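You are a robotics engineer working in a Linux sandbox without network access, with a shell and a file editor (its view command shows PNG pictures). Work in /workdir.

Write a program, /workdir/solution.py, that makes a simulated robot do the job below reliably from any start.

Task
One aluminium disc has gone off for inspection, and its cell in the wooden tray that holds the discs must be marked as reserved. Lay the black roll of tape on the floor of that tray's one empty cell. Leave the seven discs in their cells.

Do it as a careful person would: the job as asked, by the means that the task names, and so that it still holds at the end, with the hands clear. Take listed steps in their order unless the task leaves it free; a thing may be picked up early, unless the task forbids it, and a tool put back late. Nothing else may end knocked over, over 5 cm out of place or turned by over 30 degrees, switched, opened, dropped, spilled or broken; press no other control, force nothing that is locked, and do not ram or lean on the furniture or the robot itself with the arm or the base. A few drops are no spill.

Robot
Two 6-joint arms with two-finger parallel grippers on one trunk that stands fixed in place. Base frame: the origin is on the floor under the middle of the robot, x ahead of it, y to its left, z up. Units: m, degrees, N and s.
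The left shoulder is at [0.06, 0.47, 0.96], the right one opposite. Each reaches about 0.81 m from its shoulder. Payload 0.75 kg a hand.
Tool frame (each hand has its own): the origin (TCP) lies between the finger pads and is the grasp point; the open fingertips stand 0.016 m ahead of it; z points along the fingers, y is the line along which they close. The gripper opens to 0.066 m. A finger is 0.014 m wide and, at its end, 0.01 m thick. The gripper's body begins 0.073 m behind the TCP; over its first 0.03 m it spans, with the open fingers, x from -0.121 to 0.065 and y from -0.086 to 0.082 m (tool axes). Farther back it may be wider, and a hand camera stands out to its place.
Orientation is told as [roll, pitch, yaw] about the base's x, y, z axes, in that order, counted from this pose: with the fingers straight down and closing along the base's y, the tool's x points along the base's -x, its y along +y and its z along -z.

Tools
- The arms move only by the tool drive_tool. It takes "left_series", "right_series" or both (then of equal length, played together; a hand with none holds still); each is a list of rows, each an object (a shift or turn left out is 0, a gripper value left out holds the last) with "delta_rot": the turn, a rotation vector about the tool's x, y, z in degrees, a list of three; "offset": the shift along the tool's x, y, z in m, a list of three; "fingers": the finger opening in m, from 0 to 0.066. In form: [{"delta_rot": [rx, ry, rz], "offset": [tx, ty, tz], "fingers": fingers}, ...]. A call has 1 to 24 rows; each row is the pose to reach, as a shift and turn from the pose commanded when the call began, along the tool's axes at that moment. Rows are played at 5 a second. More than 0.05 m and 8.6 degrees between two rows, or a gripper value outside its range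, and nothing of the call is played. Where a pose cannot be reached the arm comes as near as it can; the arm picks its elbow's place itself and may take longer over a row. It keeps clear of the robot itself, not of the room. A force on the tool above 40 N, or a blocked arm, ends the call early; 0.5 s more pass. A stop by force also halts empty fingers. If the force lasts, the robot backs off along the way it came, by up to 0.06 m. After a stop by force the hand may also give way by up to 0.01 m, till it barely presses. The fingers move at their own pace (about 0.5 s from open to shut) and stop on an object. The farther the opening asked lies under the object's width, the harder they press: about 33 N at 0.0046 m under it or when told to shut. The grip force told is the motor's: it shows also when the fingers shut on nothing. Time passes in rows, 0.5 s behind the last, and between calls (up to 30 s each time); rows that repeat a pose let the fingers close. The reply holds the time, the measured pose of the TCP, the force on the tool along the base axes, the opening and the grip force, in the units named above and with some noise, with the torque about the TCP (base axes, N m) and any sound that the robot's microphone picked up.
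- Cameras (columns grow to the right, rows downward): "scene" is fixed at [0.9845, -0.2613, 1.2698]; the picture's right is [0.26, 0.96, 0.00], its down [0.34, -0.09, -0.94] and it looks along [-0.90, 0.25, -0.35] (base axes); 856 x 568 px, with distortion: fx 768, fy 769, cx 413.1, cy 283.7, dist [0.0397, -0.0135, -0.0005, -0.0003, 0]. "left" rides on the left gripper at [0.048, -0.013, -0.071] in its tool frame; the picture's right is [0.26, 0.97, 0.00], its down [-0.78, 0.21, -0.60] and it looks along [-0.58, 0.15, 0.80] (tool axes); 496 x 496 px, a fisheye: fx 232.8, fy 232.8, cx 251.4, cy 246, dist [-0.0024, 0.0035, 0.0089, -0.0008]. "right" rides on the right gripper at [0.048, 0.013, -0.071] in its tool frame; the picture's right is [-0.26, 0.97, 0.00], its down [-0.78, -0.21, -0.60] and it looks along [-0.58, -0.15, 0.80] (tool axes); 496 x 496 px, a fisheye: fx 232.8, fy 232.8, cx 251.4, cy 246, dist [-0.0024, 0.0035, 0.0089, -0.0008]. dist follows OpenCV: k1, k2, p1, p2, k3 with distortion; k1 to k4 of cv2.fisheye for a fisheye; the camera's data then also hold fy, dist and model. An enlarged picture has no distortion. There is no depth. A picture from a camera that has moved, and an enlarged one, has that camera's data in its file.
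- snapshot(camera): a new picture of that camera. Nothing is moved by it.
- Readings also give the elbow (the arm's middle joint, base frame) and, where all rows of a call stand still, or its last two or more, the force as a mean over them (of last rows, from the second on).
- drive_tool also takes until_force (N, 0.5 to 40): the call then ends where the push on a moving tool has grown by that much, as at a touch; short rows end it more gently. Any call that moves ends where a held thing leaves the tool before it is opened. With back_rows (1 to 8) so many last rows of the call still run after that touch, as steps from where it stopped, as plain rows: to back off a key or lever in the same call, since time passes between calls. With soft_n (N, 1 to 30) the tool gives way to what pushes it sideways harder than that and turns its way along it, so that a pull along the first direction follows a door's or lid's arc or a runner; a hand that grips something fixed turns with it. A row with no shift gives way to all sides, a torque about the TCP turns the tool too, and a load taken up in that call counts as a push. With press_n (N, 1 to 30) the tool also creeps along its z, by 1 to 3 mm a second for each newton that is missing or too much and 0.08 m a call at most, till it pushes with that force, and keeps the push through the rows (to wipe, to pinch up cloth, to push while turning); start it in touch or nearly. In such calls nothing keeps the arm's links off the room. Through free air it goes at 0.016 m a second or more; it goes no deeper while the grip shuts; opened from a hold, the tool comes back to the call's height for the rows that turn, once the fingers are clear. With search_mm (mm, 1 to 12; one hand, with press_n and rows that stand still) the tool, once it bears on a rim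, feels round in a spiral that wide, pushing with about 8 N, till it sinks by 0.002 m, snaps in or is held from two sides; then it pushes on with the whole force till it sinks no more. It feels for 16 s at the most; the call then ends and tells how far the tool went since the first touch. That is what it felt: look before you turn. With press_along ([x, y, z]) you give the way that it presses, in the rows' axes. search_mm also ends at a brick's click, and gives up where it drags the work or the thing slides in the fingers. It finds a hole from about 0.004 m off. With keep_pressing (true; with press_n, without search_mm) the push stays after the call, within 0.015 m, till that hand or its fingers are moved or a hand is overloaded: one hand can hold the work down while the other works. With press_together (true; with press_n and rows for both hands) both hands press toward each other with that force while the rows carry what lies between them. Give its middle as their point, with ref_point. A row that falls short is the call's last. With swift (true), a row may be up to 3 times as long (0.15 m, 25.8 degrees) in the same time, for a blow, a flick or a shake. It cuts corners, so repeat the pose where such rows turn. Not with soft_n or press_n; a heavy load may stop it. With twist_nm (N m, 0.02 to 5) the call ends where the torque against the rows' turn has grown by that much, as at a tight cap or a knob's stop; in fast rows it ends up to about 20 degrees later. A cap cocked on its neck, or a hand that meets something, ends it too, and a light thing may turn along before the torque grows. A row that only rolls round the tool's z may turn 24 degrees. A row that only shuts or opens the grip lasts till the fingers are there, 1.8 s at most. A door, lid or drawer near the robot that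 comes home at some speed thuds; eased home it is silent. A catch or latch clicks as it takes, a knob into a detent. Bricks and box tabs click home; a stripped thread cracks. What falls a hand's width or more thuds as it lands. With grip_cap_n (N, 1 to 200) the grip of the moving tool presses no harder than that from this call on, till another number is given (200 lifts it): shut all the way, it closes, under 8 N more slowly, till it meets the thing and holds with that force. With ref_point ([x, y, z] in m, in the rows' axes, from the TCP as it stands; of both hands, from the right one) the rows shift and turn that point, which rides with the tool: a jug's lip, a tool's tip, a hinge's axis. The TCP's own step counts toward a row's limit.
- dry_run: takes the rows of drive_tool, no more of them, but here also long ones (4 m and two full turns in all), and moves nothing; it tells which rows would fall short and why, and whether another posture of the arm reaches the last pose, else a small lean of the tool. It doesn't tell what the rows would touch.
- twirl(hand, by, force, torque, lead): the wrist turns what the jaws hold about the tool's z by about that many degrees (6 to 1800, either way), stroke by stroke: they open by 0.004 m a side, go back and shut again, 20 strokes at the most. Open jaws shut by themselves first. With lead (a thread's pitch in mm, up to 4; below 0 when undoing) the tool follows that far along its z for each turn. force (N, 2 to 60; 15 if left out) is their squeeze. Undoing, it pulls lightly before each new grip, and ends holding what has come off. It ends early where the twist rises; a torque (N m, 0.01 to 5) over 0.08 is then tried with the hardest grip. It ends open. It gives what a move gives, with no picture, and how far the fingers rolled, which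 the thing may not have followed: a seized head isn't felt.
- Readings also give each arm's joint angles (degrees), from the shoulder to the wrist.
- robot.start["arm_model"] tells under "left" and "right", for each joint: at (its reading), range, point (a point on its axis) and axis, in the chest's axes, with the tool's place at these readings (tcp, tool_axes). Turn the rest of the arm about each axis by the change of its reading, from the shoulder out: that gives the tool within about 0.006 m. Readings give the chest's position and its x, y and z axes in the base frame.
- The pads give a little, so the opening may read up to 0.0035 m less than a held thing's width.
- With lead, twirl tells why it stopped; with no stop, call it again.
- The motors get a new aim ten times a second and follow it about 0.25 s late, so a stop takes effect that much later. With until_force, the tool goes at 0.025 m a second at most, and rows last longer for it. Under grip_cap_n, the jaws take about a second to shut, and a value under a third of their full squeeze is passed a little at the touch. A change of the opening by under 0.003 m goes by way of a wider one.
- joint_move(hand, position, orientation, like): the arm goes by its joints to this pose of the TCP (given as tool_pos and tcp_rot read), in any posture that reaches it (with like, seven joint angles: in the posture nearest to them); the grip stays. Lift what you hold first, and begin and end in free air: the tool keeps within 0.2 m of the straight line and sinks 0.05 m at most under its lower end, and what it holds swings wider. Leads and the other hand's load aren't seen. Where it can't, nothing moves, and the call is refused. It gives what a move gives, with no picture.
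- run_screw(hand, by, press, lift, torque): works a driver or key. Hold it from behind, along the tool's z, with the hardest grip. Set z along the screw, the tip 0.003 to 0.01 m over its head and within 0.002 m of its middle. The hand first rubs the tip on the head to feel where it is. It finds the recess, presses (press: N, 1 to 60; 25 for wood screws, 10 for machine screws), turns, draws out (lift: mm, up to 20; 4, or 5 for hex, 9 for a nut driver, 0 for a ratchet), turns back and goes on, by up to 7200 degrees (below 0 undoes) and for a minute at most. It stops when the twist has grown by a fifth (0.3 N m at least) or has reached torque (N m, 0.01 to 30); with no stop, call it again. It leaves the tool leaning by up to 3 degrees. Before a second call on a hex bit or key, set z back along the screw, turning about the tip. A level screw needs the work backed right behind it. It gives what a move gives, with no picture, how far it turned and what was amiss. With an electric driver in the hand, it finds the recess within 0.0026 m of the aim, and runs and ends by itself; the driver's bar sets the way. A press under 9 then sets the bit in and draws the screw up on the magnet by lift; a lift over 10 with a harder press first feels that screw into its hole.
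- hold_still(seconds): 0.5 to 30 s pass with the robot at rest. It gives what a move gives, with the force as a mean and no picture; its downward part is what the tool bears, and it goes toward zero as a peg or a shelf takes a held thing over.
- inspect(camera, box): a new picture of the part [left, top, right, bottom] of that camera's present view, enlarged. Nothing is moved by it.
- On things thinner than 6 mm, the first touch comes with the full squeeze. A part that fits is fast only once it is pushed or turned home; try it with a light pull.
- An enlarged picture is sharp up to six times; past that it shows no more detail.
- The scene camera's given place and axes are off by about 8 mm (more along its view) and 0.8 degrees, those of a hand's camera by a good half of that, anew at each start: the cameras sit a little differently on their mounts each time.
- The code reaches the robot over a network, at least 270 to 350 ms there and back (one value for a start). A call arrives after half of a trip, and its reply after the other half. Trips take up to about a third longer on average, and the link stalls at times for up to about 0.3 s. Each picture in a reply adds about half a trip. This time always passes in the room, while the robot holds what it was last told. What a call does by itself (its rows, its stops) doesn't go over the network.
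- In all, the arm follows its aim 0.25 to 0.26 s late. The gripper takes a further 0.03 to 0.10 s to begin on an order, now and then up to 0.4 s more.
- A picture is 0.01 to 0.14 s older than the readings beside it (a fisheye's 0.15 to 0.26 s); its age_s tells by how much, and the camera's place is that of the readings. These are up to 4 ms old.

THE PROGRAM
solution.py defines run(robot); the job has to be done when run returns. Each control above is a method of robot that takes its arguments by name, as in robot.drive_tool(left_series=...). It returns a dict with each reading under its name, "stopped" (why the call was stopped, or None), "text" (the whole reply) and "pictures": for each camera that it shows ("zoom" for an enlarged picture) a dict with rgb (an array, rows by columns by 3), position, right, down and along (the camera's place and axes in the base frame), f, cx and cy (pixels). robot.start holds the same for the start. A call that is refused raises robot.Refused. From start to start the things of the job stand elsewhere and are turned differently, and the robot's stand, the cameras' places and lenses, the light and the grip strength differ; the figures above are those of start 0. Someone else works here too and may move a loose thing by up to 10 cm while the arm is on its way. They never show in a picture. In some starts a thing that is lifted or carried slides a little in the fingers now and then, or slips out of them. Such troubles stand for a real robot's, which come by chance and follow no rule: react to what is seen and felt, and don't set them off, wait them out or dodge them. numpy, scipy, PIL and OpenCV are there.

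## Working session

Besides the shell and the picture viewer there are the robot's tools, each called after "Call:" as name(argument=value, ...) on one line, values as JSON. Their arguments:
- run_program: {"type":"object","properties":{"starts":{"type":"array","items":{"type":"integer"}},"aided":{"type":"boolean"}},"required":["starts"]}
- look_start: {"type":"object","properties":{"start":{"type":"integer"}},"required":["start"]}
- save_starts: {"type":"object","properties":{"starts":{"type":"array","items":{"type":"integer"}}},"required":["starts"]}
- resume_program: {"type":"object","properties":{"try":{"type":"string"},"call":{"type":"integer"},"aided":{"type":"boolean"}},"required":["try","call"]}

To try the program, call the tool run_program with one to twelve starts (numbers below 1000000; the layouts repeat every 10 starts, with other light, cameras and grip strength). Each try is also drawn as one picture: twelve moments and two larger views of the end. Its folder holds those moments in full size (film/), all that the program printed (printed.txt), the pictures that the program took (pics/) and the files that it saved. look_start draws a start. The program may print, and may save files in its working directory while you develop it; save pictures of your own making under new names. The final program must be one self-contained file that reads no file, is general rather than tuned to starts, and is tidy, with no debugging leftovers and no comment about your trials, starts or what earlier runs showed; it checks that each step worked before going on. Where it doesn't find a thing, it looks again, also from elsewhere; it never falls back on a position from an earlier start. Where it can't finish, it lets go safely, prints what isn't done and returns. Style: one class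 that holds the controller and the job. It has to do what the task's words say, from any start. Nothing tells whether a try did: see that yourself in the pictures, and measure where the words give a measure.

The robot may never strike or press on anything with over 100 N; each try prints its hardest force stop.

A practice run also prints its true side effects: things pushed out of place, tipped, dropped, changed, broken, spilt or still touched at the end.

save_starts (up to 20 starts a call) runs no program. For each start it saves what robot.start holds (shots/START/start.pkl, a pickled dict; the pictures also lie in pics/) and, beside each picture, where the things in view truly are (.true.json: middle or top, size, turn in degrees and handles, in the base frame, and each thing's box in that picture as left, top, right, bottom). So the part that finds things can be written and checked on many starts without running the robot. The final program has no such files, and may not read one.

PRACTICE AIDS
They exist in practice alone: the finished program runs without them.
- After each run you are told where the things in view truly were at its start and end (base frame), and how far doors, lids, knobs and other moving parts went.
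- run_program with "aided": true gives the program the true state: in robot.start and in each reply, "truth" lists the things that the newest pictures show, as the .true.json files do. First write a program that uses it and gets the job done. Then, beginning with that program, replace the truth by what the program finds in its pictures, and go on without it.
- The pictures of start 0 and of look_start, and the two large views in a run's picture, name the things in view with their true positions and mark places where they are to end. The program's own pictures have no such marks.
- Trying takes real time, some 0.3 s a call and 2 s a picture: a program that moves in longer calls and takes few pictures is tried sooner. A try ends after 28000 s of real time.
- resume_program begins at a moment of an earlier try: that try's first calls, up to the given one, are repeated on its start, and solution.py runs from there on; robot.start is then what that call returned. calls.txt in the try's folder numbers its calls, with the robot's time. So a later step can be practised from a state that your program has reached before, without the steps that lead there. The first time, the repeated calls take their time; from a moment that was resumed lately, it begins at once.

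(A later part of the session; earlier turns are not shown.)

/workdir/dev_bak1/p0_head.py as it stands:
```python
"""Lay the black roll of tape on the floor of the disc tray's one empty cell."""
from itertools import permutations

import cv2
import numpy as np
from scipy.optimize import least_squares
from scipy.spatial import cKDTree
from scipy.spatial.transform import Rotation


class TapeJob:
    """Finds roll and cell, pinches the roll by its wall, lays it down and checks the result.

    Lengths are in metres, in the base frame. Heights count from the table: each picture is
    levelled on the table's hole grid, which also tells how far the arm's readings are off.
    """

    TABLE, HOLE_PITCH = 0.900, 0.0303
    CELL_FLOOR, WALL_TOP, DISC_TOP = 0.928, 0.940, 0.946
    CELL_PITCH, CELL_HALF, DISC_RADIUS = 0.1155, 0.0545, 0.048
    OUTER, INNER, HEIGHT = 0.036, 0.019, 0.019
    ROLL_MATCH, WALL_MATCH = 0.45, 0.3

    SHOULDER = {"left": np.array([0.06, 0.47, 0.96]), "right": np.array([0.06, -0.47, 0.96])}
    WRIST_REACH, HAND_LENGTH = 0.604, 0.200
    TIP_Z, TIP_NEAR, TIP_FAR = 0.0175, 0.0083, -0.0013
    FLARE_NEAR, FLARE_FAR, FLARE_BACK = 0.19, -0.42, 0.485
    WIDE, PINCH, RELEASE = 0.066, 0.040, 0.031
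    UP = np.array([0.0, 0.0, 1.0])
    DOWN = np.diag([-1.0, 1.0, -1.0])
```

```bash
cd /workdir; cat runs/026_start222/log.txt | cut -c1-220 | head -150; ls runs/026_start222
```

```text
FIND cell radial None
FIND cell radial None
  drive #2 r 4.7 by [ -31. -201.  108.] err [ 3.4  0.1 -8.8] 0.9 F [1.6, 1.8, -7.6] w 0.066 mg 107 
  drive #3 l 8.5 by [-50.  48.  51.] err [ 0.6 -2.1 -4.5] 1.1 F [7.0, -16.2, 10.1] w 0.066 mg 93 
LOOK v00 #4 left True tool [0.237 0.087 1.138] E [ 1.6 -1.1 -1.2] dz 2.2 lens [  0.1 -10.    2.5] 0.6 TAPE [0.355, -0.003, 0.909] 0
FIND cell fisheye None
  drive #5 l 12.3 by [144. 113.   2.] err [-6.1  5.3 10. ] 1.9 F [-10.6, 7.9, -11.3] w 0.066 mg 96 
LOOK v01 #6 left True tool [0.375 0.205 1.151] E [ 1.6 -0.9 -1.2] dz 3.0 lens [  0.1 -10.    2.5] 0.73 TAPE [0.355, -0.003, 0.909] 0
FIND cell fisheye (array([0.721, 0.107, 0.928]), 'err', array([245.8, 241.1,   0. ]), 'sc', 0.95, 3)
FIND roll radial (array([ 0.373, -0.012,  0.909]), 'err', array([18.3, -8.6,  0.5]), 'sc', 0.72, True, array([0., 0., 1.]))
  drive #7 l 18.1 by [265. -40. -77.] err [ 2.1 -0.9 -4.1] 0.8 F [-20.0, 10.1, -6.2] w 0.066 mg 42 
LOOK v02 #8 left False tool [0.642 0.164 1.07 ] E [ 1.6 -0.9 -1.2] dz 3.0 lens [  0.1 -10.    2.5] 0.75 TAPE [0.355, -0.003, 0.909] 0
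FIND cell fisheye None
  drive #9 l 21.4 by [-19. -39.   4.] err [ 2.9  0.3 -0.1] 0.5 F [-22.1, 19.1, -9.6] w 0.066 mg 17 
LOOK v03 #10 left False tool [0.626 0.126 1.074] E [ 1.6 -0.9 -1.2] dz 3.0 lens [  0.1 -10.    2.5] 0.75 TAPE [0.355, -0.003, 0.909] 0
FIND cell fisheye (array([0.732, 0.102, 0.928]), 'err', array([256.7, 236.1,   0. ]), 'sc', 0.5, 3)
FIND roll fisheye None
  drive #12 l 28.1 by [-242. -132.  -26.] err [ 4.4  3.5 -0.1] 1.0 F [-9.7, 18.9, -7.7] w 0.066 mg 26 
LOOK v04 #13 left True tool [ 0.387 -0.003  1.048] E [ 1.5 -1.  -1.3] dz 3.5 lens [  0.1 -10.    2.5] 0.75 TAPE [0.306, -0.039, 0.909] 0
FIND roll fisheye (array([ 0.306, -0.039,  0.909]), 'err', array([ 0.2, -0.2,  0.5]), 'sc', 0.64, True, array([0., 0., 1.]))
  drive #14 l 31.7 by [-71. -33.  -0.] err [  0.6  -3.1 -17.3] 1.9 F [13.2, -25.8, 6.6] w 0.066 mg 32 
LOOK v05 #15 left True tool [ 0.316 -0.038  1.03 ] E [ 1.7 -1.  -1.3] dz 3.5 lens [  0.1 -10.    2.5] 0.75 TAPE [0.284, -0.065, 0.909] 0
FIND roll fisheye (array([ 0.283, -0.064,  0.909]), 'err', array([-1. ,  1.4,  0.5]), 'sc', 0.71, True, array([0., 0., 1.]))
INCELL False [-442.8  180.8  -18.5]
PLAN ('left', 'sc', -0.33, 'lean', 50.0, 'side', 1.0, 'swing', 0, array([0.732, 0.102, 0.928])) cpu 8.0
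  drive #17 l 45.7 by [-56. -32.   0.] err [ 2.5 -1.1  8.6] 1.2 F [8.0, -16.4, 6.2] w 0.04 mg 131 
  drive #18 l 47.5 by [ -3.   1. -14.] err [ 0.1  0.2 15.2] 1.7 F [3.3, -11.3, 12.5] w 0.0406 mg 138 
  drive #19 l 49.1 by [  0.   0. -14.] err [-3.1 -0.1 14.4] 2.1 F [-1.5, 5.6, 10.9] w 0.0405 mg 137 
LOWER left 57.7
PICK False 0.0405
  drive #20 l 50.6 by [ 0.  0. 30.] err [ -1.1   1.8 -26.2] 3.4 F [-4.6, 14.0, -5.8] w 0.04 mg 127 
  drive #21 l 52.0 by [ 1. -2. 26.] err [  0.7  -1.9 -15.4] 1.9 F [1.3, 2.1, -8.4] w 0.04 mg 122 
  drive #22 l 53.2 by [-1.  2. 15.] err [-0.6 -1.5 -2.6] 0.4 F [1.9, -4.3, -5.0] w 0.04 mg 122 
  drive #24 l 59.1 by [394. 231.   4.] err [-0.8  1.5 11. ] 2.6 F [-22.9, 10.5, -8.5] w 0.0658 mg 33 
LOOK v06 #25 left True tool [0.65  0.161 1.083] E [ 1.  -1.  -2.2] dz 2.2 lens [  0.1 -10.    2.5] 0.75 TAPE [0.281, 0.012, 0.009] 0
FIND cell fisheye None
  drive #26 l 62.1 by [-16. -41. -10.] err [-0.6 -1.9 -1.1] 0.3 F [-22.4, 19.9, -9.4] w 0.0658 mg 8 
LOOK v07 #27 left True tool [0.634 0.118 1.071] E [ 1.5  0.4 -2.1] dz 0.7 lens [  0.1 -10.    2.5] 0.75 TAPE [0.281, 0.012, 0.009] 0
FIND cell fisheye None
  drive #28 l 66.2 by [48. 71.  3.] err [1.6 1.6 1.7] 0.4 F [-27.7, 6.5, -8.1] w 0.0658 mg 3 
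LOOK v08 #29 left True tool [0.682 0.191 1.079] E [ 0.4 -1.8 -1.7] dz 4.3 lens [  0.1 -10.    2.5] 0.75 TAPE [0.281, 0.012, 0.009] 0
FIND cell fisheye None
  drive #30 l 69.3 by [-32. -31.  -5.] err [  3.9  -0.9 -25.9] 1.9 F [16.7, -7.5, -0.3] w 0.0658 mg 33 
  drive #31 l 70.5 by [-4.  1. 26.] err [-0.7  0.2 -2.4] 0.4 F [17.5, -8.6, 0.5] w 0.0658 mg 33 
LOOK v09 #32 left True tool [0.65 0.16 1.07] E [ 1.1 -1.1 -2.3] dz 2.8 lens [  0.1 -10.    2.5] 0.75 TAPE [0.281, 0.012, 0.009] 0
FIND cell fisheye None
FIND roll fisheye None
  drive #34 l 77.3 by [-356. -220.  -22.] err [-3.1  0.5 20.8] 2.7 F [-10.1, 24.9, -12.6] w 0.0658 mg 18 
  drive #35 l 78.6 by [  3.  -0. -21.] err [-3.1 -2.1  2.7] 0.5 F [1.1, -4.0, 6.4] w 0.0658 mg 20 
LOOK v10 #36 left True tool [ 0.29  -0.062  1.051] E [ 1.6 -1.  -1.2] dz 4.0 lens [  0.1 -10.    2.5] 0.75 TAPE [0.281, 0.012, 0.009] 0
FIND roll fisheye None
  drive #37 l 83.5 by [-36.  23.  -8.] err [  4.4  -2.6 -20. ] 1.7 F [4.6, -21.6, 2.4] w 0.0658 mg 65 
LOOK v11 #38 left True tool [ 0.259 -0.042  1.019] E [ 1.4  0.9 -1.7] dz 0.7 lens [  0.1 -10.    2.5] 0.75 TAPE [0.281, 0.012, 0.009] 0
FIND roll fisheye None
  drive #39 l 90.3 by [47.  6. 23.] err [-2.8  4.9 14.3] 1.7 F [-12.7, 15.8, -6.7] w 0.0658 mg 62 
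LOOK v12 #40 left True tool [ 0.303 -0.03   1.063] E [-0.1 -2.4 -1.5] dz 6.7 lens [  0.1 -10.    2.5] 0.75 TAPE [0.281, 0.012, 0.009] 0
FIND roll fisheye None
FIND roll radial None
  drive #42 l 98.5 by [358. 185.  45.] err [ 2.4 -3.4  7.4] 0.9 F [-2.2, 1.0, 3.4] w 0.0658 mg -1 
LOOK v13 #43 left True tool [0.664 0.15  1.11 ] E [ 1.4 -1.4 -1.6] dz 3.1 lens [  0.1 -10.    2.5] 0.75 TAPE [0.281, 0.012, 0.009] 0
FIND roll fisheye None
  drive #44 l 103.5 by [-58. -20. -64.] err [-0.8  0.6 -7.3] 0.9 F [-20.3, 21.0, -8.5] w 0.0658 mg 5 
LOOK v14 #45 left True tool [0.606 0.131 1.035] E [ 1.2  1.2 -1.6] dz -1.6 lens [  0.1 -10.    2.5] 0.75 TAPE [0.281, 0.012, 0.009] 0
FIND roll fisheye None
  drive #46 l 106.6 by [ 0.  0. 12.] err [ -2.3   1.4 -10.2] 0.8 F [-12.5, 13.6, -8.5] w 0.0658 mg 4 
  drive #47 l 107.8 by [ 2. -1. 10.] err [-3.4  1.3 -6.9] 0.8 F [19.6, -18.5, 5.7] w 0.0658 mg 4 
  drive #48 l 109.0 by [ 3. -1.  7.] err [-3.5  1.2 -6.2] 0.7 F [14.8, -15.1, 1.8] w 0.0658 mg 4 
  drive #49 l 110.3 by [ 4. -1.  6.] err [-2.9  0.2 -1.5] 0.6 F [25.5, -24.4, 6.2] w 0.0658 mg 4 
  drive #50 l 115.1 by [52. 71.  2.] err [-2.5  6.4 24.3] 2.0 F [-28.5, 4.2, -7.7] w 0.0658 mg 5 
  drive #51 l 116.3 by [  2.  -6. -24.] err [0.1 1.3 0.2] 0.2 F [-27.9, 5.8, -7.0] w 0.0658 mg 4 
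LOOK v15 #52 left True tool [0.654 0.203 1.055] E [-0.2 -2.  -1.3] dz 5.8 lens [  0.1 -10.    2.5] 0.75 TAPE [0.281, 0.012, 0.009] 0
FIND roll fisheye None
  drive #53 l 122.3 by [-418. -114.   84.] err [  0.   -1.8 -16.5] 1.9 F [0.6, -1.1, -7.0] w 0.0658 mg 99 
LOOK v16 #54 left True tool [0.236 0.088 1.12 ] E [ 1.6 -1.2 -1.2] dz 2.2 lens [  0.1 -10.    2.5] 0.75 TAPE [0.281, 0.012, 0.009] 0
FIND roll fisheye None
  drive #55 l 126.5 by [144. 112.  20.] err [-3.   1.5  7. ] 1.4 F [-6.6, 5.3, -6.5] w 0.0658 mg 93 
LOOK v17 #56 left True tool [0.378 0.201 1.146] E [ 1.7 -1.1 -1.2] dz 1.8 lens [  0.1 -10.    2.5] 0.75 TAPE [0.281, 0.012, 0.009] 0
FIND roll fisheye None
  drive #57 l 131.1 by [ 95. 196.  -7.] err [-2.1  1.   2.8] 0.7 F [-13.5, 1.3, -10.6] w 0.0658 mg 93 
LOOK v18 #58 left True tool [0.472 0.398 1.141] E [ 1.7 -1.  -1.2] dz 0.5 lens [  0.1 -10.    2.5] 0.75 TAPE [0.281, 0.012, 0.009] 0
FIND roll fisheye None
  drive #59 l 135.9 by [-31. 249.  -2.] err [-3.  -0.2 -1.6] 0.8 F [-11.4, -6.9, -8.8] w 0.0658 mg 94 
LOOK v19 #60 left False tool [0.438 0.647 1.138] E [ 1.7 -1.  -1.2] dz 0.5 lens [  0.1 -10.    2.5] 0.75 TAPE [0.281, 0.012, 0.009] 0
FIND roll fisheye (array([0.592, 0.961, 0.941]), 'err', array([310.8, 948.7, 931.7]), 'sc', 0.72, False, array([-0.563,  0.797,  0.221]))
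  drive #61 l 141.0 by [104. 283. -72.] err [ 4.2 -0.2 -1.6] 0.4 F [-19.6, -19.0, -7.2] w 0.0658 mg 17 
LOOK v20 #62 left False tool [0.547 0.93  1.064] E [ 1.7 -1.  -1.2] dz 0.5 lens [  0.1 -10.    2.5] 0.75 TAPE [0.281, 0.012, 0.009] 0
FIND roll fisheye None
  drive #63 l 145.7 by [  7. -57.  -4.] err [-0.9  1.4 -0.9] 0.2 F [-26.5, -12.1, -8.5] w 0.0658 mg 5 
LOOK v21 #64 left False tool [0.553 0.876 1.059] E [ 1.7 -1.  -1.2] dz 0.5 lens [  0.1 -10.    2.5] 0.75 TAPE [0.281, 0.012, 0.009] 0
FIND roll fisheye None
  drive #65 l 152.4 by [-56.  70.   1.] err [ 1.5 -0.7  1.8] 0.3 F [-13.7, -25.7, -7.8] w 0.0658 mg 4 
LOOK v22 #66 left False tool [0.498 0.944 1.062] E [ 1.7 -1.  -1.2] dz 0.5 lens [  0.1 -10.    2.5] 0.75 TAPE [0.281, 0.012, 0.009] 0
FIND roll fisheye None
  drive #67 l 159.5 by [-218. -574.  137.] err [-4.7  2.6 -2.3] 1.1 F [-7.0, 5.8, -13.1] w 0.0658 mg 106 
  drive #68 r 162.6 by [-43. 283. -58.] err [-3.1 -0.8  5. ] 0.5 F [-3.7, -11.1, -6.2] w 0.066 mg 92 
LOOK v23 #69 right True tool [ 0.235 -0.091  1.142] E [-0.4  0.1 -0.9] dz -3.1 lens [ 0.7  4.6 -0.8] 0.69 TAPE [0.281, 0.012, 0.009] 0
FIND roll fisheye None
  drive #70 r 167.6 by [ 147. -110.   -2.] err [-0.9  2.1 -2.2] 0.6 F [-11.1, -9.4, -12.4] w 0.066 mg 95 
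LOOK v24 #71 right True tool [ 0.381 -0.198  1.139] E [-0.6 -0.5 -0.7] dz -1.6 lens [ 0.8  4.7 -0.9] 0.72 TAPE [0.281, 0.012, 0.009] 0
FIND roll fisheye None
  drive #72 r 173.1 by [  93. -199.    1.] err [-0.6  1.  -1.6] 0.5 F [-14.3, -2.3, -12.1] w 0.066 mg 93 
LOOK v25 #73 right True tool [ 0.473 -0.396  1.14 ] E [-0.8 -0.1 -0.7] dz 0.2 lens [ 0.7  4.7 -0.6] 0.73 TAPE [0.281, 0.012, 0.009] 0
FIND roll fisheye None
  drive #74 r 178.3 by [ -32. -251.   -0.] err [ 2.2  1.9 -0.9] 0.5 F [-13.3, 7.2, -11.5] w 0.066 mg 95 
LOOK v26 #75 right False tool [ 0.443 -0.646  1.139] E [-0.8 -0.1 -0.7] dz 0.2 lens [ 0.7  4.6 -0.6] 0.75 TAPE [0.281, 0.012, 0.009] 0
FIND roll fisheye None
  drive #76 r 183.7 by [-163.  276.   61.] err [ 2.3 -1.6 -1.8] 0.7 F [-6.6, -4.4, -12.2] w 0.066 mg 103 
Not done: the roll of tape is not laid in the empty cell (the roll was not found).
calls.txt
film
film.png
log.txt
pics
plan06.pkl
printed.txt
solution.py
v00.pkl
v01.pkl
v02.pkl
v03.pkl
v04.pkl
v05.pkl
v06.pkl
v07.pkl
v08.pkl
v09.pkl
v10.pkl
v11.pkl
v12.pkl
v13.pkl
v14.pkl
v15.pkl
v16.pkl
v17.pkl
v18.pkl
v19.pkl
v20.pkl
v21.pkl
v22.pkl
v23.pkl
v24.pkl
v25.pkl
v26.pkl
```

View /workdir/runs/026_start222/film.png

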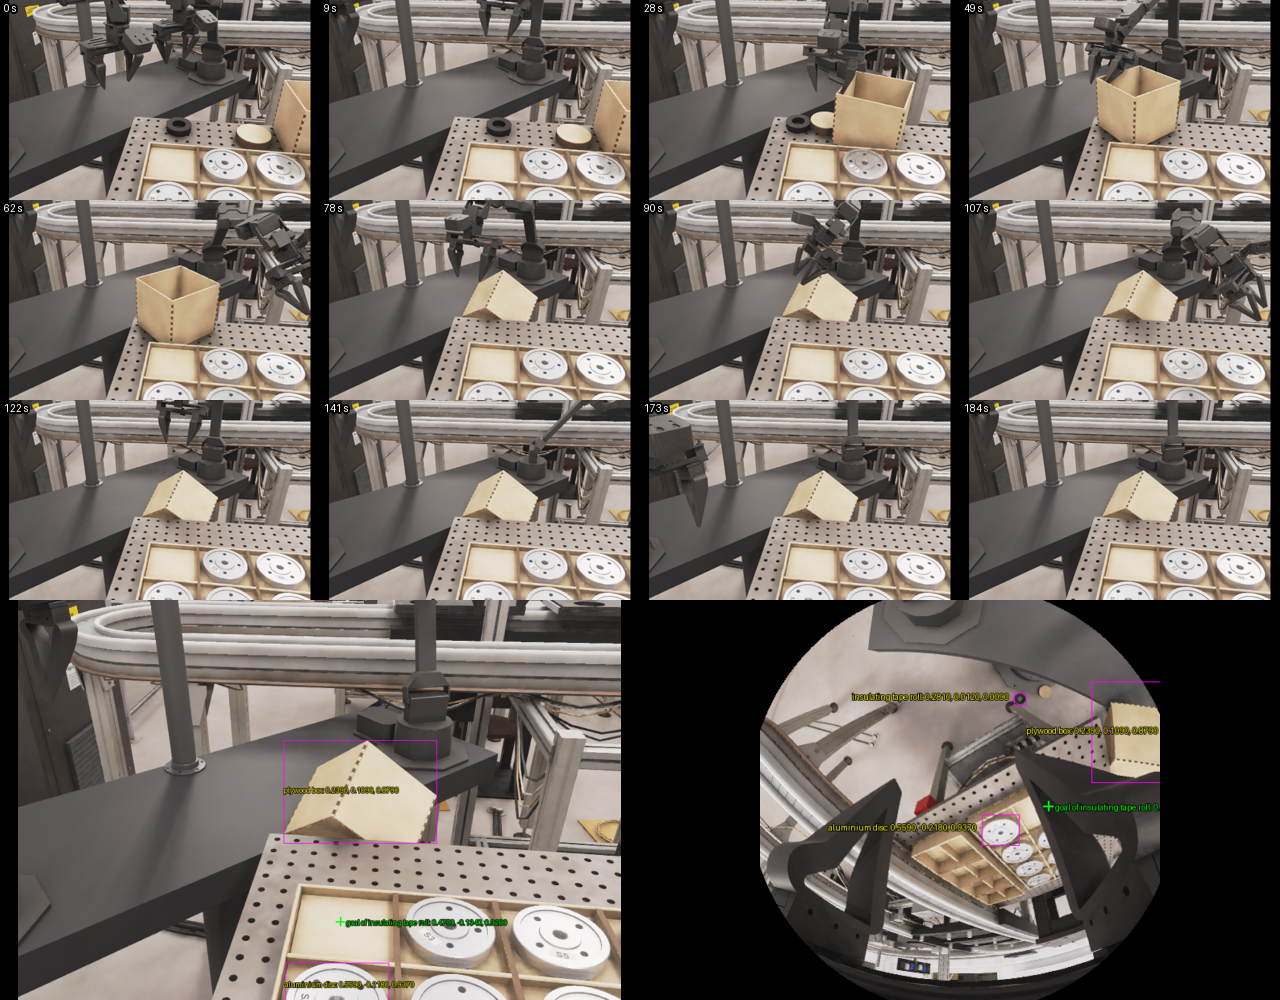

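```bash
cd /workdir; cat dev/p0_head.py dev/p1_cam.py
```

```text
"""Lay the black roll of tape on the floor of the disc tray's one empty cell."""
from contextlib import suppress
from itertools import permutations

import cv2
import numpy as np
from scipy.optimize import least_squares
from scipy.spatial import cKDTree
from scipy.spatial.transform import Rotation


class TapeJob:
    """Finds roll and cell, pinches the roll by its wall, lays it down and checks the result.

    Lengths are in metres, in the base frame. Each picture is levelled on the table's hole grid,
    which also tells how far the arm's readings are off. A roll is its middle "p" and axis "n";
    a pose is a place p and a matrix R of axes.
    """

    # The things: heights and sizes.
    TABLE, HOLE_PITCH = 0.900, 0.0303
    CELL_FLOOR, WALL_TOP, DISC_TOP, PLYWOOD_TOP = 0.928, 0.940, 0.946, 0.924
    CELL_PITCH, CELL_HALF, DISC_RADIUS, PLYWOOD_RADIUS = 0.1155, 0.0545, 0.048, 0.045
    OUTER, INNER, HEIGHT = 0.036, 0.019, 0.019  # the roll's radii and height

    # The arms, and the fingers: their tips in the tool frame and how they widen behind these.
    SHOULDER = {"left": np.array([0.06, 0.47, 0.96]), "right": np.array([0.06, -0.47, 0.96])}
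    WRIST_REACH, HAND_LENGTH = 0.604, 0.200
    REST_JOINTS = [24, -15, 0, 80, 0, 116, 0]
    TIP_Z, TIP_NEAR, TIP_FAR = 0.0175, 0.0083, -0.0013
    FLARE_NEAR, FLARE_FAR, FLARE_BACK = 0.19, -0.42, 0.485

    # The job's settings.
    CARRY, HOVER = 0.968, 0.956  # heights of the roll's underside on its way
    WIDE, PINCH, RELEASE, HELD = 0.066, 0.040, 0.031, (0.011, 0.028)  # finger openings
    SEARCH_MATCH, TRACK_MATCH = 0.69, 0.48  # least scores to find the roll and to follow it
    GLARE = np.log(255)  # light at which a picture has lost its colour
    LEANING, STEEP = np.cos(np.radians([25, 66]))  # upward part of a tilted roll's axis
    ATTEMPTS = 10

    UP = np.array([0.0, 0.0, 1.0])
    DOWN = np.diag([-1.0, 1.0, -1.0])  # tool axes with the fingers straight down
    # ------------------------------------------------------------------ geometry

    @staticmethod
    def turn(vector):
        return Rotation.from_rotvec(vector).as_matrix()

    @classmethod
    def align(cls, start, end):
        """The smallest rotation that takes one unit vector to another."""
        axis = np.cross(start, end)
        sine = np.linalg.norm(axis)
        return cls.turn(axis / (sine + 1e-12) * np.arctan2(sine, np.dot(start, end)))

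    @staticmethod
    def grid(*axes):
        return np.stack(np.meshgrid(*axes, indexing="ij"), -1).reshape(-1, len(axes))

    @staticmethod
    def spokes(count):
        """Level unit vectors, evenly spread round the circle."""
        angles = np.linspace(0, 2 * np.pi, count, endpoint=False)
        return np.c_[np.cos(angles), np.sin(angles), np.zeros(count)]

    @staticmethod
    def climb(score, start, spread, rounds=8, samples=120):
        """Maximises a score that rates many candidates at once; returns the best and its score."""
        random = np.random.default_rng(0)
        best, spread = np.array(start, float), np.array(spread, float)
        for _ in range(rounds):
            tries = best + random.normal(size=(samples, len(best))) * spread
            tries[0] = best
            scores = score(tries)
            best, spread = tries[scores.argmax()], spread * 0.7
        return best, scores.max()

    # ------------------------------------------------------------------ pictures

    @staticmethod
    def project(view, points):
        """The pixels at which a camera sees these points."""
        x, y, z = np.moveaxis((points - view["p"]) @ view["R"], -1, 0)
        k = view["dist"]
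        if view["model"] == "fisheye":
            off_axis = np.hypot(x, y) + 1e-12
            angle = np.minimum(np.arctan2(off_axis, z), 1.5)
            a2 = angle * angle
            scale = angle * (1 + a2 * (k[0] + a2 * (k[1] + a2 * (k[2] + a2 * k[3])))) / off_axis
            a, b = x * scale, y * scale
        else:
            x, y = x / np.maximum(z, 1e-3), y / np.maximum(z, 1e-3)
            r2 = np.minimum(x * x + y * y, 1.5)
            scale = 1 + r2 * (k[0] + r2 * (k[1] + r2 * k[4]))
            a = x * scale + 2 * k[2] * x * y + k[3] * (r2 + 2 * x * x)
            b = y * scale + 2 * k[3] * x * y + k[2] * (r2 + 2 * y * y)
        return np.stack([view["cx"] + view["f"] * a, view["cy"] + view["fy"] * b], -1)

    @staticmethod
    def sample(image, pixels):
        """An image's values at these pixels; 0 outside it."""
        flat = pixels.reshape(-1, 2).astype(np.float32)
        padded = np.resize(flat, (len(flat) // 1024 + 1, 1024, 2))
        values = cv2.remap(image, padded, None, cv2.INTER_LINEAR, borderValue=0)
        return values.ravel()[:len(flat)].reshape(pixels.shape[:-1])

    def contrast(self, view, points, outward, reach, layer="light"):
        """The step in a picture layer across edge points, and whether these are in sight."""
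        pixels = self.project(view, points)
        across = self.project(view, points + 0.001 * outward) - pixels
        across *= reach / (np.linalg.norm(across, axis=-1, keepdims=True) + 1e-9)
        step = self.sample(view[layer], pixels + across) - self.sample(view[layer], pixels - across)
        return step, self.sample(view["clear"], pixels)

    def top_view(self, view, layer, around, half, height, step):
        """A layer as seen from straight above on a level plane, and the plane's points."""
        ticks = np.arange(-half, half + step / 2, step)
        points = self.grid(around[0] + ticks, around[1] + ticks, [height])
        points = points.reshape(len(ticks), len(ticks), 3)
        pixels = self.project(view, points)
        return self.sample(view[layer], pixels), self.sample(view["clear"], pixels), points

    def make_view(self, picture):
        """Camera pose and the layers that the finders use: light (log), yellow and clear."""
        rgb = cv2.GaussianBlur(picture["rgb"].astype(np.float32), (0, 0), 0.6)
        axes = np.array([picture["right"], picture["down"], picture["along"]]).T
        view = dict(picture, p=np.array(picture["position"], float), levelled=False,
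                    R=Rotation.from_matrix(axes).as_matrix(), light=np.log(rgb.mean(2) + 8))
        rows, columns = np.indices(rgb.shape[:2])
        clear = np.zeros(rgb.shape[:2], np.float32)
        clear[3:-3, 3:-3] = 1
        if view["model"] == "fisheye":
            clear[np.hypot(columns - view["cx"], rows - view["cy"]) > 1.11 * view["f"]] = 0
        yellow = (rgb[..., 1] - rgb[..., 2]) / (rgb[..., 1] + rgb[..., 2] + 20)
        lit = (clear > 0) & (view["light"] >= np.median(view["light"][clear > 0]))
        view.update(clear=clear, yellow=yellow - np.percentile(yellow[lit], 25))
        return view

    def table_holes(self, view, around):
        """Small dark rounds on the table's plane."""
        light, clear, points = self.top_view(view, "light", around, 0.27, self.TABLE, 0.001)
        kernel = cv2.getStructuringElement(cv2.MORPH_ELLIPSE, (17, 17))
        ground = cv2.morphologyEx(cv2.GaussianBlur(light, (0, 0), 1), cv2.MORPH_CLOSE, kernel)
        dark = (ground - light > 0.33) & (clear > 0.9)
        _, _, stats, middles = cv2.connectedComponentsWithStats(dark.astype(np.uint8))
        wide, high, area = stats[:, 2], stats[:, 3], stats[:, 4]
        compact = np.maximum(wide, high) < 1.6 * np.minimum(wide, high)
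        middles = middles[compact & (area > 0.6 * wide * high) & (area > 20) & (area < 130)]
        return points[0, 0] + 0.001 * np.c_[middles[:, ::-1], np.zeros(len(middles))]

    def fit_hole_grid(self, view, around):
        """The turn that levels the camera, its height over the table and the grid's direction."""
        holes = self.table_holes(view, around)
        if len(holes) < 12:
            return None
        rays = holes - view["p"]
        gaps, near = cKDTree(holes).query(holes, 5)
        links = holes[near[:, 1:]] - holes[:, None]
        regular = np.abs(gaps[:, 1:] / self.HOLE_PITCH - 1) < 0.25
        cross = (np.exp(4j * np.arctan2(links[..., 1], links[..., 0])) * regular).sum(1)

        def indices(q, seed):
            """The holes in grid steps; q is tilt (2), height, direction, offset (2), stretch."""
            tilted = rays @ self.turn([q[0], q[1], 0]).T
            flat = tilted[:, :2] * (-q[2] / tilted[:, 2:])
            flat = (flat - flat[seed]) @ self.turn([0, 0, q[3]])[:2, :2]
            return flat / self.HOLE_PITCH * [1 + q[6], 1 - q[6]] - q[4:6]

        best = None
        for seed in np.argsort(3 * np.linalg.norm(rays[:, :2], axis=1) - np.abs(cross))[:3]:
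            if regular[seed].sum() < 2:
                continue
            height = -rays[seed, 2] * self.HOLE_PITCH / gaps[seed, 1:][regular[seed]].mean()
            q = np.array([0, 0, height, np.angle(cross[seed]) / 4, 0, 0, 0])
            for radius, slack in ((1.6, .25), (2.5, .2), (4, .2), (7, .15), (20, .12), (20, .06)):
                whole = np.round(indices(q, seed))
                miss = np.linalg.norm(indices(q, seed) - whole, axis=1)
                used = (np.linalg.norm(whole, axis=1) < radius) & (miss < slack)
                q = least_squares(
                    lambda q: np.r_[(indices(q, seed) - whole)[used].ravel(), 0.1 * q[:2], q[6]],
                    q, loss="soft_l1", f_scale=0.02, max_nfev=20).x
            spread = np.linalg.eigvalsh(np.cov(whole[used].T))[0] if used.sum() >= 12 else 0
            plausible = spread > 0.6 and np.hypot(*q[:2]) < 0.2
            if plausible and (best is None or used.sum() > best["count"]):
                best = dict(count=used.sum(), tilt=self.turn([q[0], q[1], 0]), height=q[2],
                            direction=q[3], rays=rays[used])
        return best
```

```bash
cd /workdir; cat dev/p2_find.py
```

```text
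    # ------------------------------------------------------------------ finding the cell

    def ring_means(self, view, layer, around, half, height, step, rings):
        """Means of a layer over rings (inner, outer radius) around each point of a level plane."""
        values, clear, points = self.top_view(view, layer, around, half, height, step)
        means = []
        for inner, outer in rings:
            ticks = np.arange(-int(outer / step), int(outer / step) + 1) * step
            radius = np.hypot(*np.meshgrid(ticks, ticks))
            kernel = ((radius >= inner) & (radius <= outer)).astype(np.float32)
            seen, total = (cv2.filter2D(image, -1, kernel / kernel.sum(),
                                        borderType=cv2.BORDER_CONSTANT)
                           for image in (clear, values * clear))
            means.append(np.where(seen > 0.4, total / np.maximum(seen, 0.4), np.nan))
        return points, means

    def find_discs(self, view, around, half):
        """Middles of the aluminium discs: grey rounds with a dark bore and wood all round."""
        plane = (around, half, self.DISC_TOP, 0.002)
        points, (face, frame) = self.ring_means(view, "yellow", *plane, [(0, .044), (.051, .063)])
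        _, (bore, boss) = self.ring_means(view, "light", *plane, [(0, .006), (.010, .017)])
        likely = (frame - face > 0.02) & (boss - bore > 0.15)
        rank = np.where(likely, (frame - face) / 0.03 + (boss - bore) / 0.4, 0).astype(np.float32)
        out = self.spokes(32)

        def edges(tries):
            middles = np.c_[tries, np.full(len(tries), self.DISC_TOP)][:, None]
            rim, seen_rim = self.contrast(view, middles + out * self.DISC_RADIUS, out, 2, "yellow")
            hole, seen_hole = self.contrast(view, middles + out * 0.0075, out, 1.5)
            return (np.tanh(rim / 0.06) * seen_rim + np.tanh(hole / 0.5) * seen_hole).mean(1)

        discs = []
        for middle in points[likely & (rank == cv2.dilate(rank, np.ones((31, 31))))]:
            pixels = self.project(view, middle + out[:, None] * np.arange(.01, .071, .003)[:, None])
            yellow, seen = self.sample(view["yellow"], pixels), self.sample(view["clear"], pixels)
            whole = seen.min(1) > 0.9
            if whole.sum() >= 14:
                step = yellow[whole, 13:].max(1) - yellow[whole, :11].max(1)
                if (step > 0.02).mean() > 0.75:
                    discs.append(self.climb(edges, middle[:2], [0.002] * 2, 5, 40)[0])
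        return np.reshape(discs, (-1, 2))

    def find_cell(self, view, around, half):
        """The wooden, disc-less corner of a square of cells whose diagonal holds two discs.

        Glare can bleach the wood; white counts as wood where no disc's dark bore is amid it.
        """
        discs = self.find_discs(view, around, half)
        patch = self.grid(*[np.linspace(-0.044, 0.044, 12)] * 2, [0.0])
        patch = patch[np.linalg.norm(patch, axis=1) < 0.045]
        central = np.linalg.norm(patch, axis=1) < 0.007

        def colours(middle, height):
            pixels = self.project(view, np.r_[middle[:2], height] + patch)
            clear, yellow, light = (self.sample(view[layer], pixels)
                                    for layer in ("clear", "yellow", "light"))
            return np.where(clear > 0.9, yellow, np.nan), light > self.GLARE

        cells = []
        for first, second in permutations(discs, 2):
            diagonal = second - first
            middle = (first + second + [-diagonal[1], diagonal[0]]) / 2
            if (abs(np.linalg.norm(diagonal) / self.CELL_PITCH / np.sqrt(2) - 1) > 0.15
                    or np.linalg.norm(discs - middle, axis=1).min() < 0.06):
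                continue
            cell = self.fit_tray(discs, middle, np.arctan2(*diagonal[::-1]) + np.pi / 4)
            grey = np.mean([np.nanmedian(colours(disc, self.DISC_TOP)[0])
                            for disc in (first, second)])
            yellow, white = colours(cell["p"], self.WALL_TOP)
            seen = np.isfinite(yellow)
            wood = (yellow > grey + 0.013) | (seen & white & white[central].all())
            if seen.mean() > 0.5 and wood.sum() > 0.3 * seen.sum():
                cells.append(dict(cell, score=wood.sum() / seen.sum()))
        return max(cells, key=lambda cell: cell["score"], default=None)

    def fit_tray(self, discs, middle, yaw):
        """The cell's pose from the grid on which the discs lie, and the discs' grid places."""
        steps = (discs - middle) @ self.turn([0, 0, yaw])[:2, :2] / self.CELL_PITCH
        places = np.round(steps)
        on_grid = np.linalg.norm(steps - places, axis=1) < 0.25
        near = on_grid & (np.abs(places).max(1) <= 1)
        model, seen = places[near] @ [1, 1j] * self.CELL_PITCH, discs[near] @ [1, 1j]
        yaw = np.angle(np.vdot(model - model.mean(), seen - seen.mean()))
        middle = seen.mean() - model.mean() * np.exp(1j * yaw)
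        return dict(p=np.array([middle.real, middle.imag, self.CELL_FLOOR]), yaw=yaw,
                    places=places[on_grid])

    # ------------------------------------------------------------------ finding the roll

    def roll_score(self, view, middles, normals, reach, count=48):
        """How well rolls in these poses match the picture's edges, from 0 to 1.

        In a view marked as glossy, the roll's upper face may outshine what lies behind it.
        """
        normals = normals * np.sign(((view["p"] - middles) * normals).sum(-1, keepdims=True))
        first = np.cross(normals, [0.61, 0.79, 0.05])
        first /= np.linalg.norm(first, axis=-1, keepdims=True)
        angles = np.linspace(0, 2 * np.pi, count, endpoint=False)[:, None]
        out = first[:, None] * np.cos(angles) + np.cross(normals, first)[:, None] * np.sin(angles)
        rise = normals[:, None] * self.HEIGHT
        top = middles[:, None] + rise / 2
        rim = top + out * (self.OUTER - 0.0003)
        facing = ((view["p"] - rim) * out).sum(-1) > 0
        outline, seen_outline = self.contrast(view, rim - rise * facing[..., None], out, reach)
        if view.get("glossy"):
            outline = np.where(facing, outline, np.abs(outline))
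        shoulder, seen_shoulder = self.contrast(view, rim, out, reach)
        bore, seen_bore = self.contrast(view, top + out * self.INNER, out, reach)
        seen_shoulder = 0.5 * seen_shoulder * facing
        total = (np.tanh(outline / 0.5) * seen_outline
                 + np.tanh(np.abs(shoulder) / 0.3) * seen_shoulder
                 + 0.5 * np.tanh(np.abs(bore) / 0.3) * seen_bore).sum(-1)
        weight = (seen_outline + seen_shoulder + 0.5 * seen_bore).sum(-1)
        return total / np.maximum(weight, 0.8 * count)

    def fit_roll(self, view, middle, normal, level=False):
        """Refines a roll's pose; a level one keeps its height and axis."""
        across = self.align(self.UP, normal)[:, :2].T
        free = np.array([1, 1, 0, 0, 0] if level else [1, 1, 1, 40, 40])

        def axes(tries):
            normals = normal + tries[:, 3:] @ across
            return normals / np.linalg.norm(normals, axis=1, keepdims=True)

        best = np.r_[middle, 0, 0]
        wide = max(4, 0.0035 * view["f"] / np.linalg.norm(middle - view["p"]))
        for reach, spread, rounds in ((wide, 0.004, 4), (wide / 2, 0.002, 4), (1.5, 0.001, 6)):
            best, score = self.climb(lambda t: self.roll_score(view, t[:, :3], axes(t), reach),
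                                     best, spread * free, rounds, 40 if level else 100)
        return dict(p=best[:3], n=axes(best[None])[0], score=score, level=level)

    def settle(self, view, roll):
        """Takes a roll as lying flat on the table or the cell's floor if that fits as well."""
        ray = (roll["p"] - view["p"]) / (roll["p"] - view["p"])[2]
        fits = [dict(roll, n=roll["n"] * np.sign(roll["n"][2] or 1), score=roll["score"] - 0.05)]
        for base in (self.TABLE, self.CELL_FLOOR):
            rise = base + self.HEIGHT / 2 - roll["p"][2]
            if abs(rise) < 0.016:
                flat = self.fit_roll(view, roll["p"] + ray * rise, self.UP, True)
                if base == self.TABLE or self.wall_gap(flat) > -0.003:
                    fits.append(flat)
        return max(fits, key=lambda fit: fit["score"])

    def wall_gap(self, roll):
        """How far a level roll stays inside the cell's nearest wall."""
        offset = (roll["p"] - self.cell["p"]) @ self.turn([0, 0, self.cell["yaw"]])
        return self.CELL_HALF - self.OUTER - np.abs(offset[:2]).max()

    def find_roll(self, view, around, half):
        """The roll in any pose on the table or the tray, or None."""
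        plane = (around, half, self.TABLE + self.HEIGHT / 2, 0.004)
        points, (blob, ground) = self.ring_means(view, "light", *plane, [(0, .034), (.046, .066)])
        darkness = np.nan_to_num(ground - blob).astype(np.float32)
        peaks = (darkness > 0.1) & (darkness == cv2.dilate(darkness, np.ones((11, 11))))
        normals = np.array([self.UP] + [self.attitude(heading, lean)[:, 2] for lean in (22, 48, 75)
                                        for heading in range(0, 360, 45)])
        offsets = self.grid(*[np.arange(-0.015, 0.016, 0.005)] * 2, [0.0])
        guesses = []
        for peak in points[peaks][np.argsort(-darkness[peaks])][:12]:
            ray = (peak - view["p"]) / (peak - view["p"])[2]
            flat = np.concatenate([peak + ray * rise + offsets for rise in (0, 0.028, 0.046)])
            middles = np.r_[flat, np.tile(peak + ray * 0.028 + offsets, (len(normals), 1))]
            axes = np.r_[np.tile(self.UP, (len(flat), 1)), np.repeat(normals, len(offsets), 0)]
            scores = self.roll_score(view, middles, axes, 4, 16).reshape(-1, len(offsets))
            for group in np.argsort(-scores.max(1))[:4]:
                index = group * len(offsets) + scores[group].argmax()
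                guesses.append((scores[group].max(), middles[index], axes[index]))
        guesses.sort(key=lambda guess: -guess[0])
        fits = [self.fit_roll(view, middle, axis) for _, middle, axis in guesses[:7]]
        best = max((fit for fit in fits if -0.005 < fit["p"][2] - self.TABLE < 0.1),
                   key=lambda fit: self.evidence(view, fit), default=None)
        if best and self.evidence(view, best) > self.SEARCH_MATCH:
            return self.settle(view, best)
        return None

    def fit_hold(self, view, held):
        """The roll's pose in the tool frame; it may have slid along the pads or turned on them."""
        view = dict(view, glossy=True)
        wall = np.sign(held["p"][1]) * 0.026

        def axes(tries):
            lean, skew = tries[:, 3], tries[:, 4]
            return np.c_[-np.sin(lean), skew, -np.cos(lean)] / np.hypot(1, skew)[:, None]

        def score(tries, reach):
            strain = ((tries[:, 1] - wall) / 0.01) ** 2 + (tries[:, 4] / 0.3) ** 2
            return self.roll_score(view, tries[:, :3], axes(tries), reach) - strain

        before = np.array([held["p"][0], wall, held["p"][2], self.lean_of(held), 0])
        slides = before + self.grid(np.arange(-0.016, 0.017, 0.004), [0],
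                                    np.arange(-0.008, 0.021, 0.004),
                                    np.radians(np.arange(-40, 41, 8)), [0])
        fits = []
        for best in [before, *slides[np.argsort(-score(slides, 8))[:4]]]:
            for reach, spread, rounds in ((4, 0.0025, 4), (1.5, 0.001, 6)):
                best, value = self.climb(lambda tries: score(tries, reach), best,
                                         spread * np.array([1, 0.4, 1, 30, 15]), rounds, 100)
            fits.append(dict(p=best[:3], n=axes(best[None])[0], score=value))
        return max(fits, key=lambda fit: fit["score"])

    @staticmethod
    def lean_of(held):
        """The angle by which the fingers lean when a roll, held so, is level."""
        return np.arctan2(-held["n"][0], -held["n"][2])

    def evidence(self, view, roll):
        """A fit's edge score, raised where its face is dark and lowered where it isn't plain."""
        face = roll["n"] * np.sign((view["p"] - roll["p"]) @ roll["n"]) * self.HEIGHT / 2
        pixels = self.project(view, self.circle(roll, (self.OUTER + self.INNER) / 2) + face)
        light = self.sample(view["light"], pixels)[self.sample(view["clear"], pixels) > 0.9]
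        if len(light) < 6:
            return 0
        darkness = np.percentile(view["light"][view["clear"] > 0], 75) - np.median(light)
        return roll["score"] + 0.25 * min(darkness, 0.8) - 1.5 * max(light.std() - 0.1, 0)

    def circle(self, roll, radius):
        """Points round a roll's axis, in its middle plane."""
        return roll["p"] + radius * self.spokes(24) @ self.align(self.UP, roll["n"]).T
```

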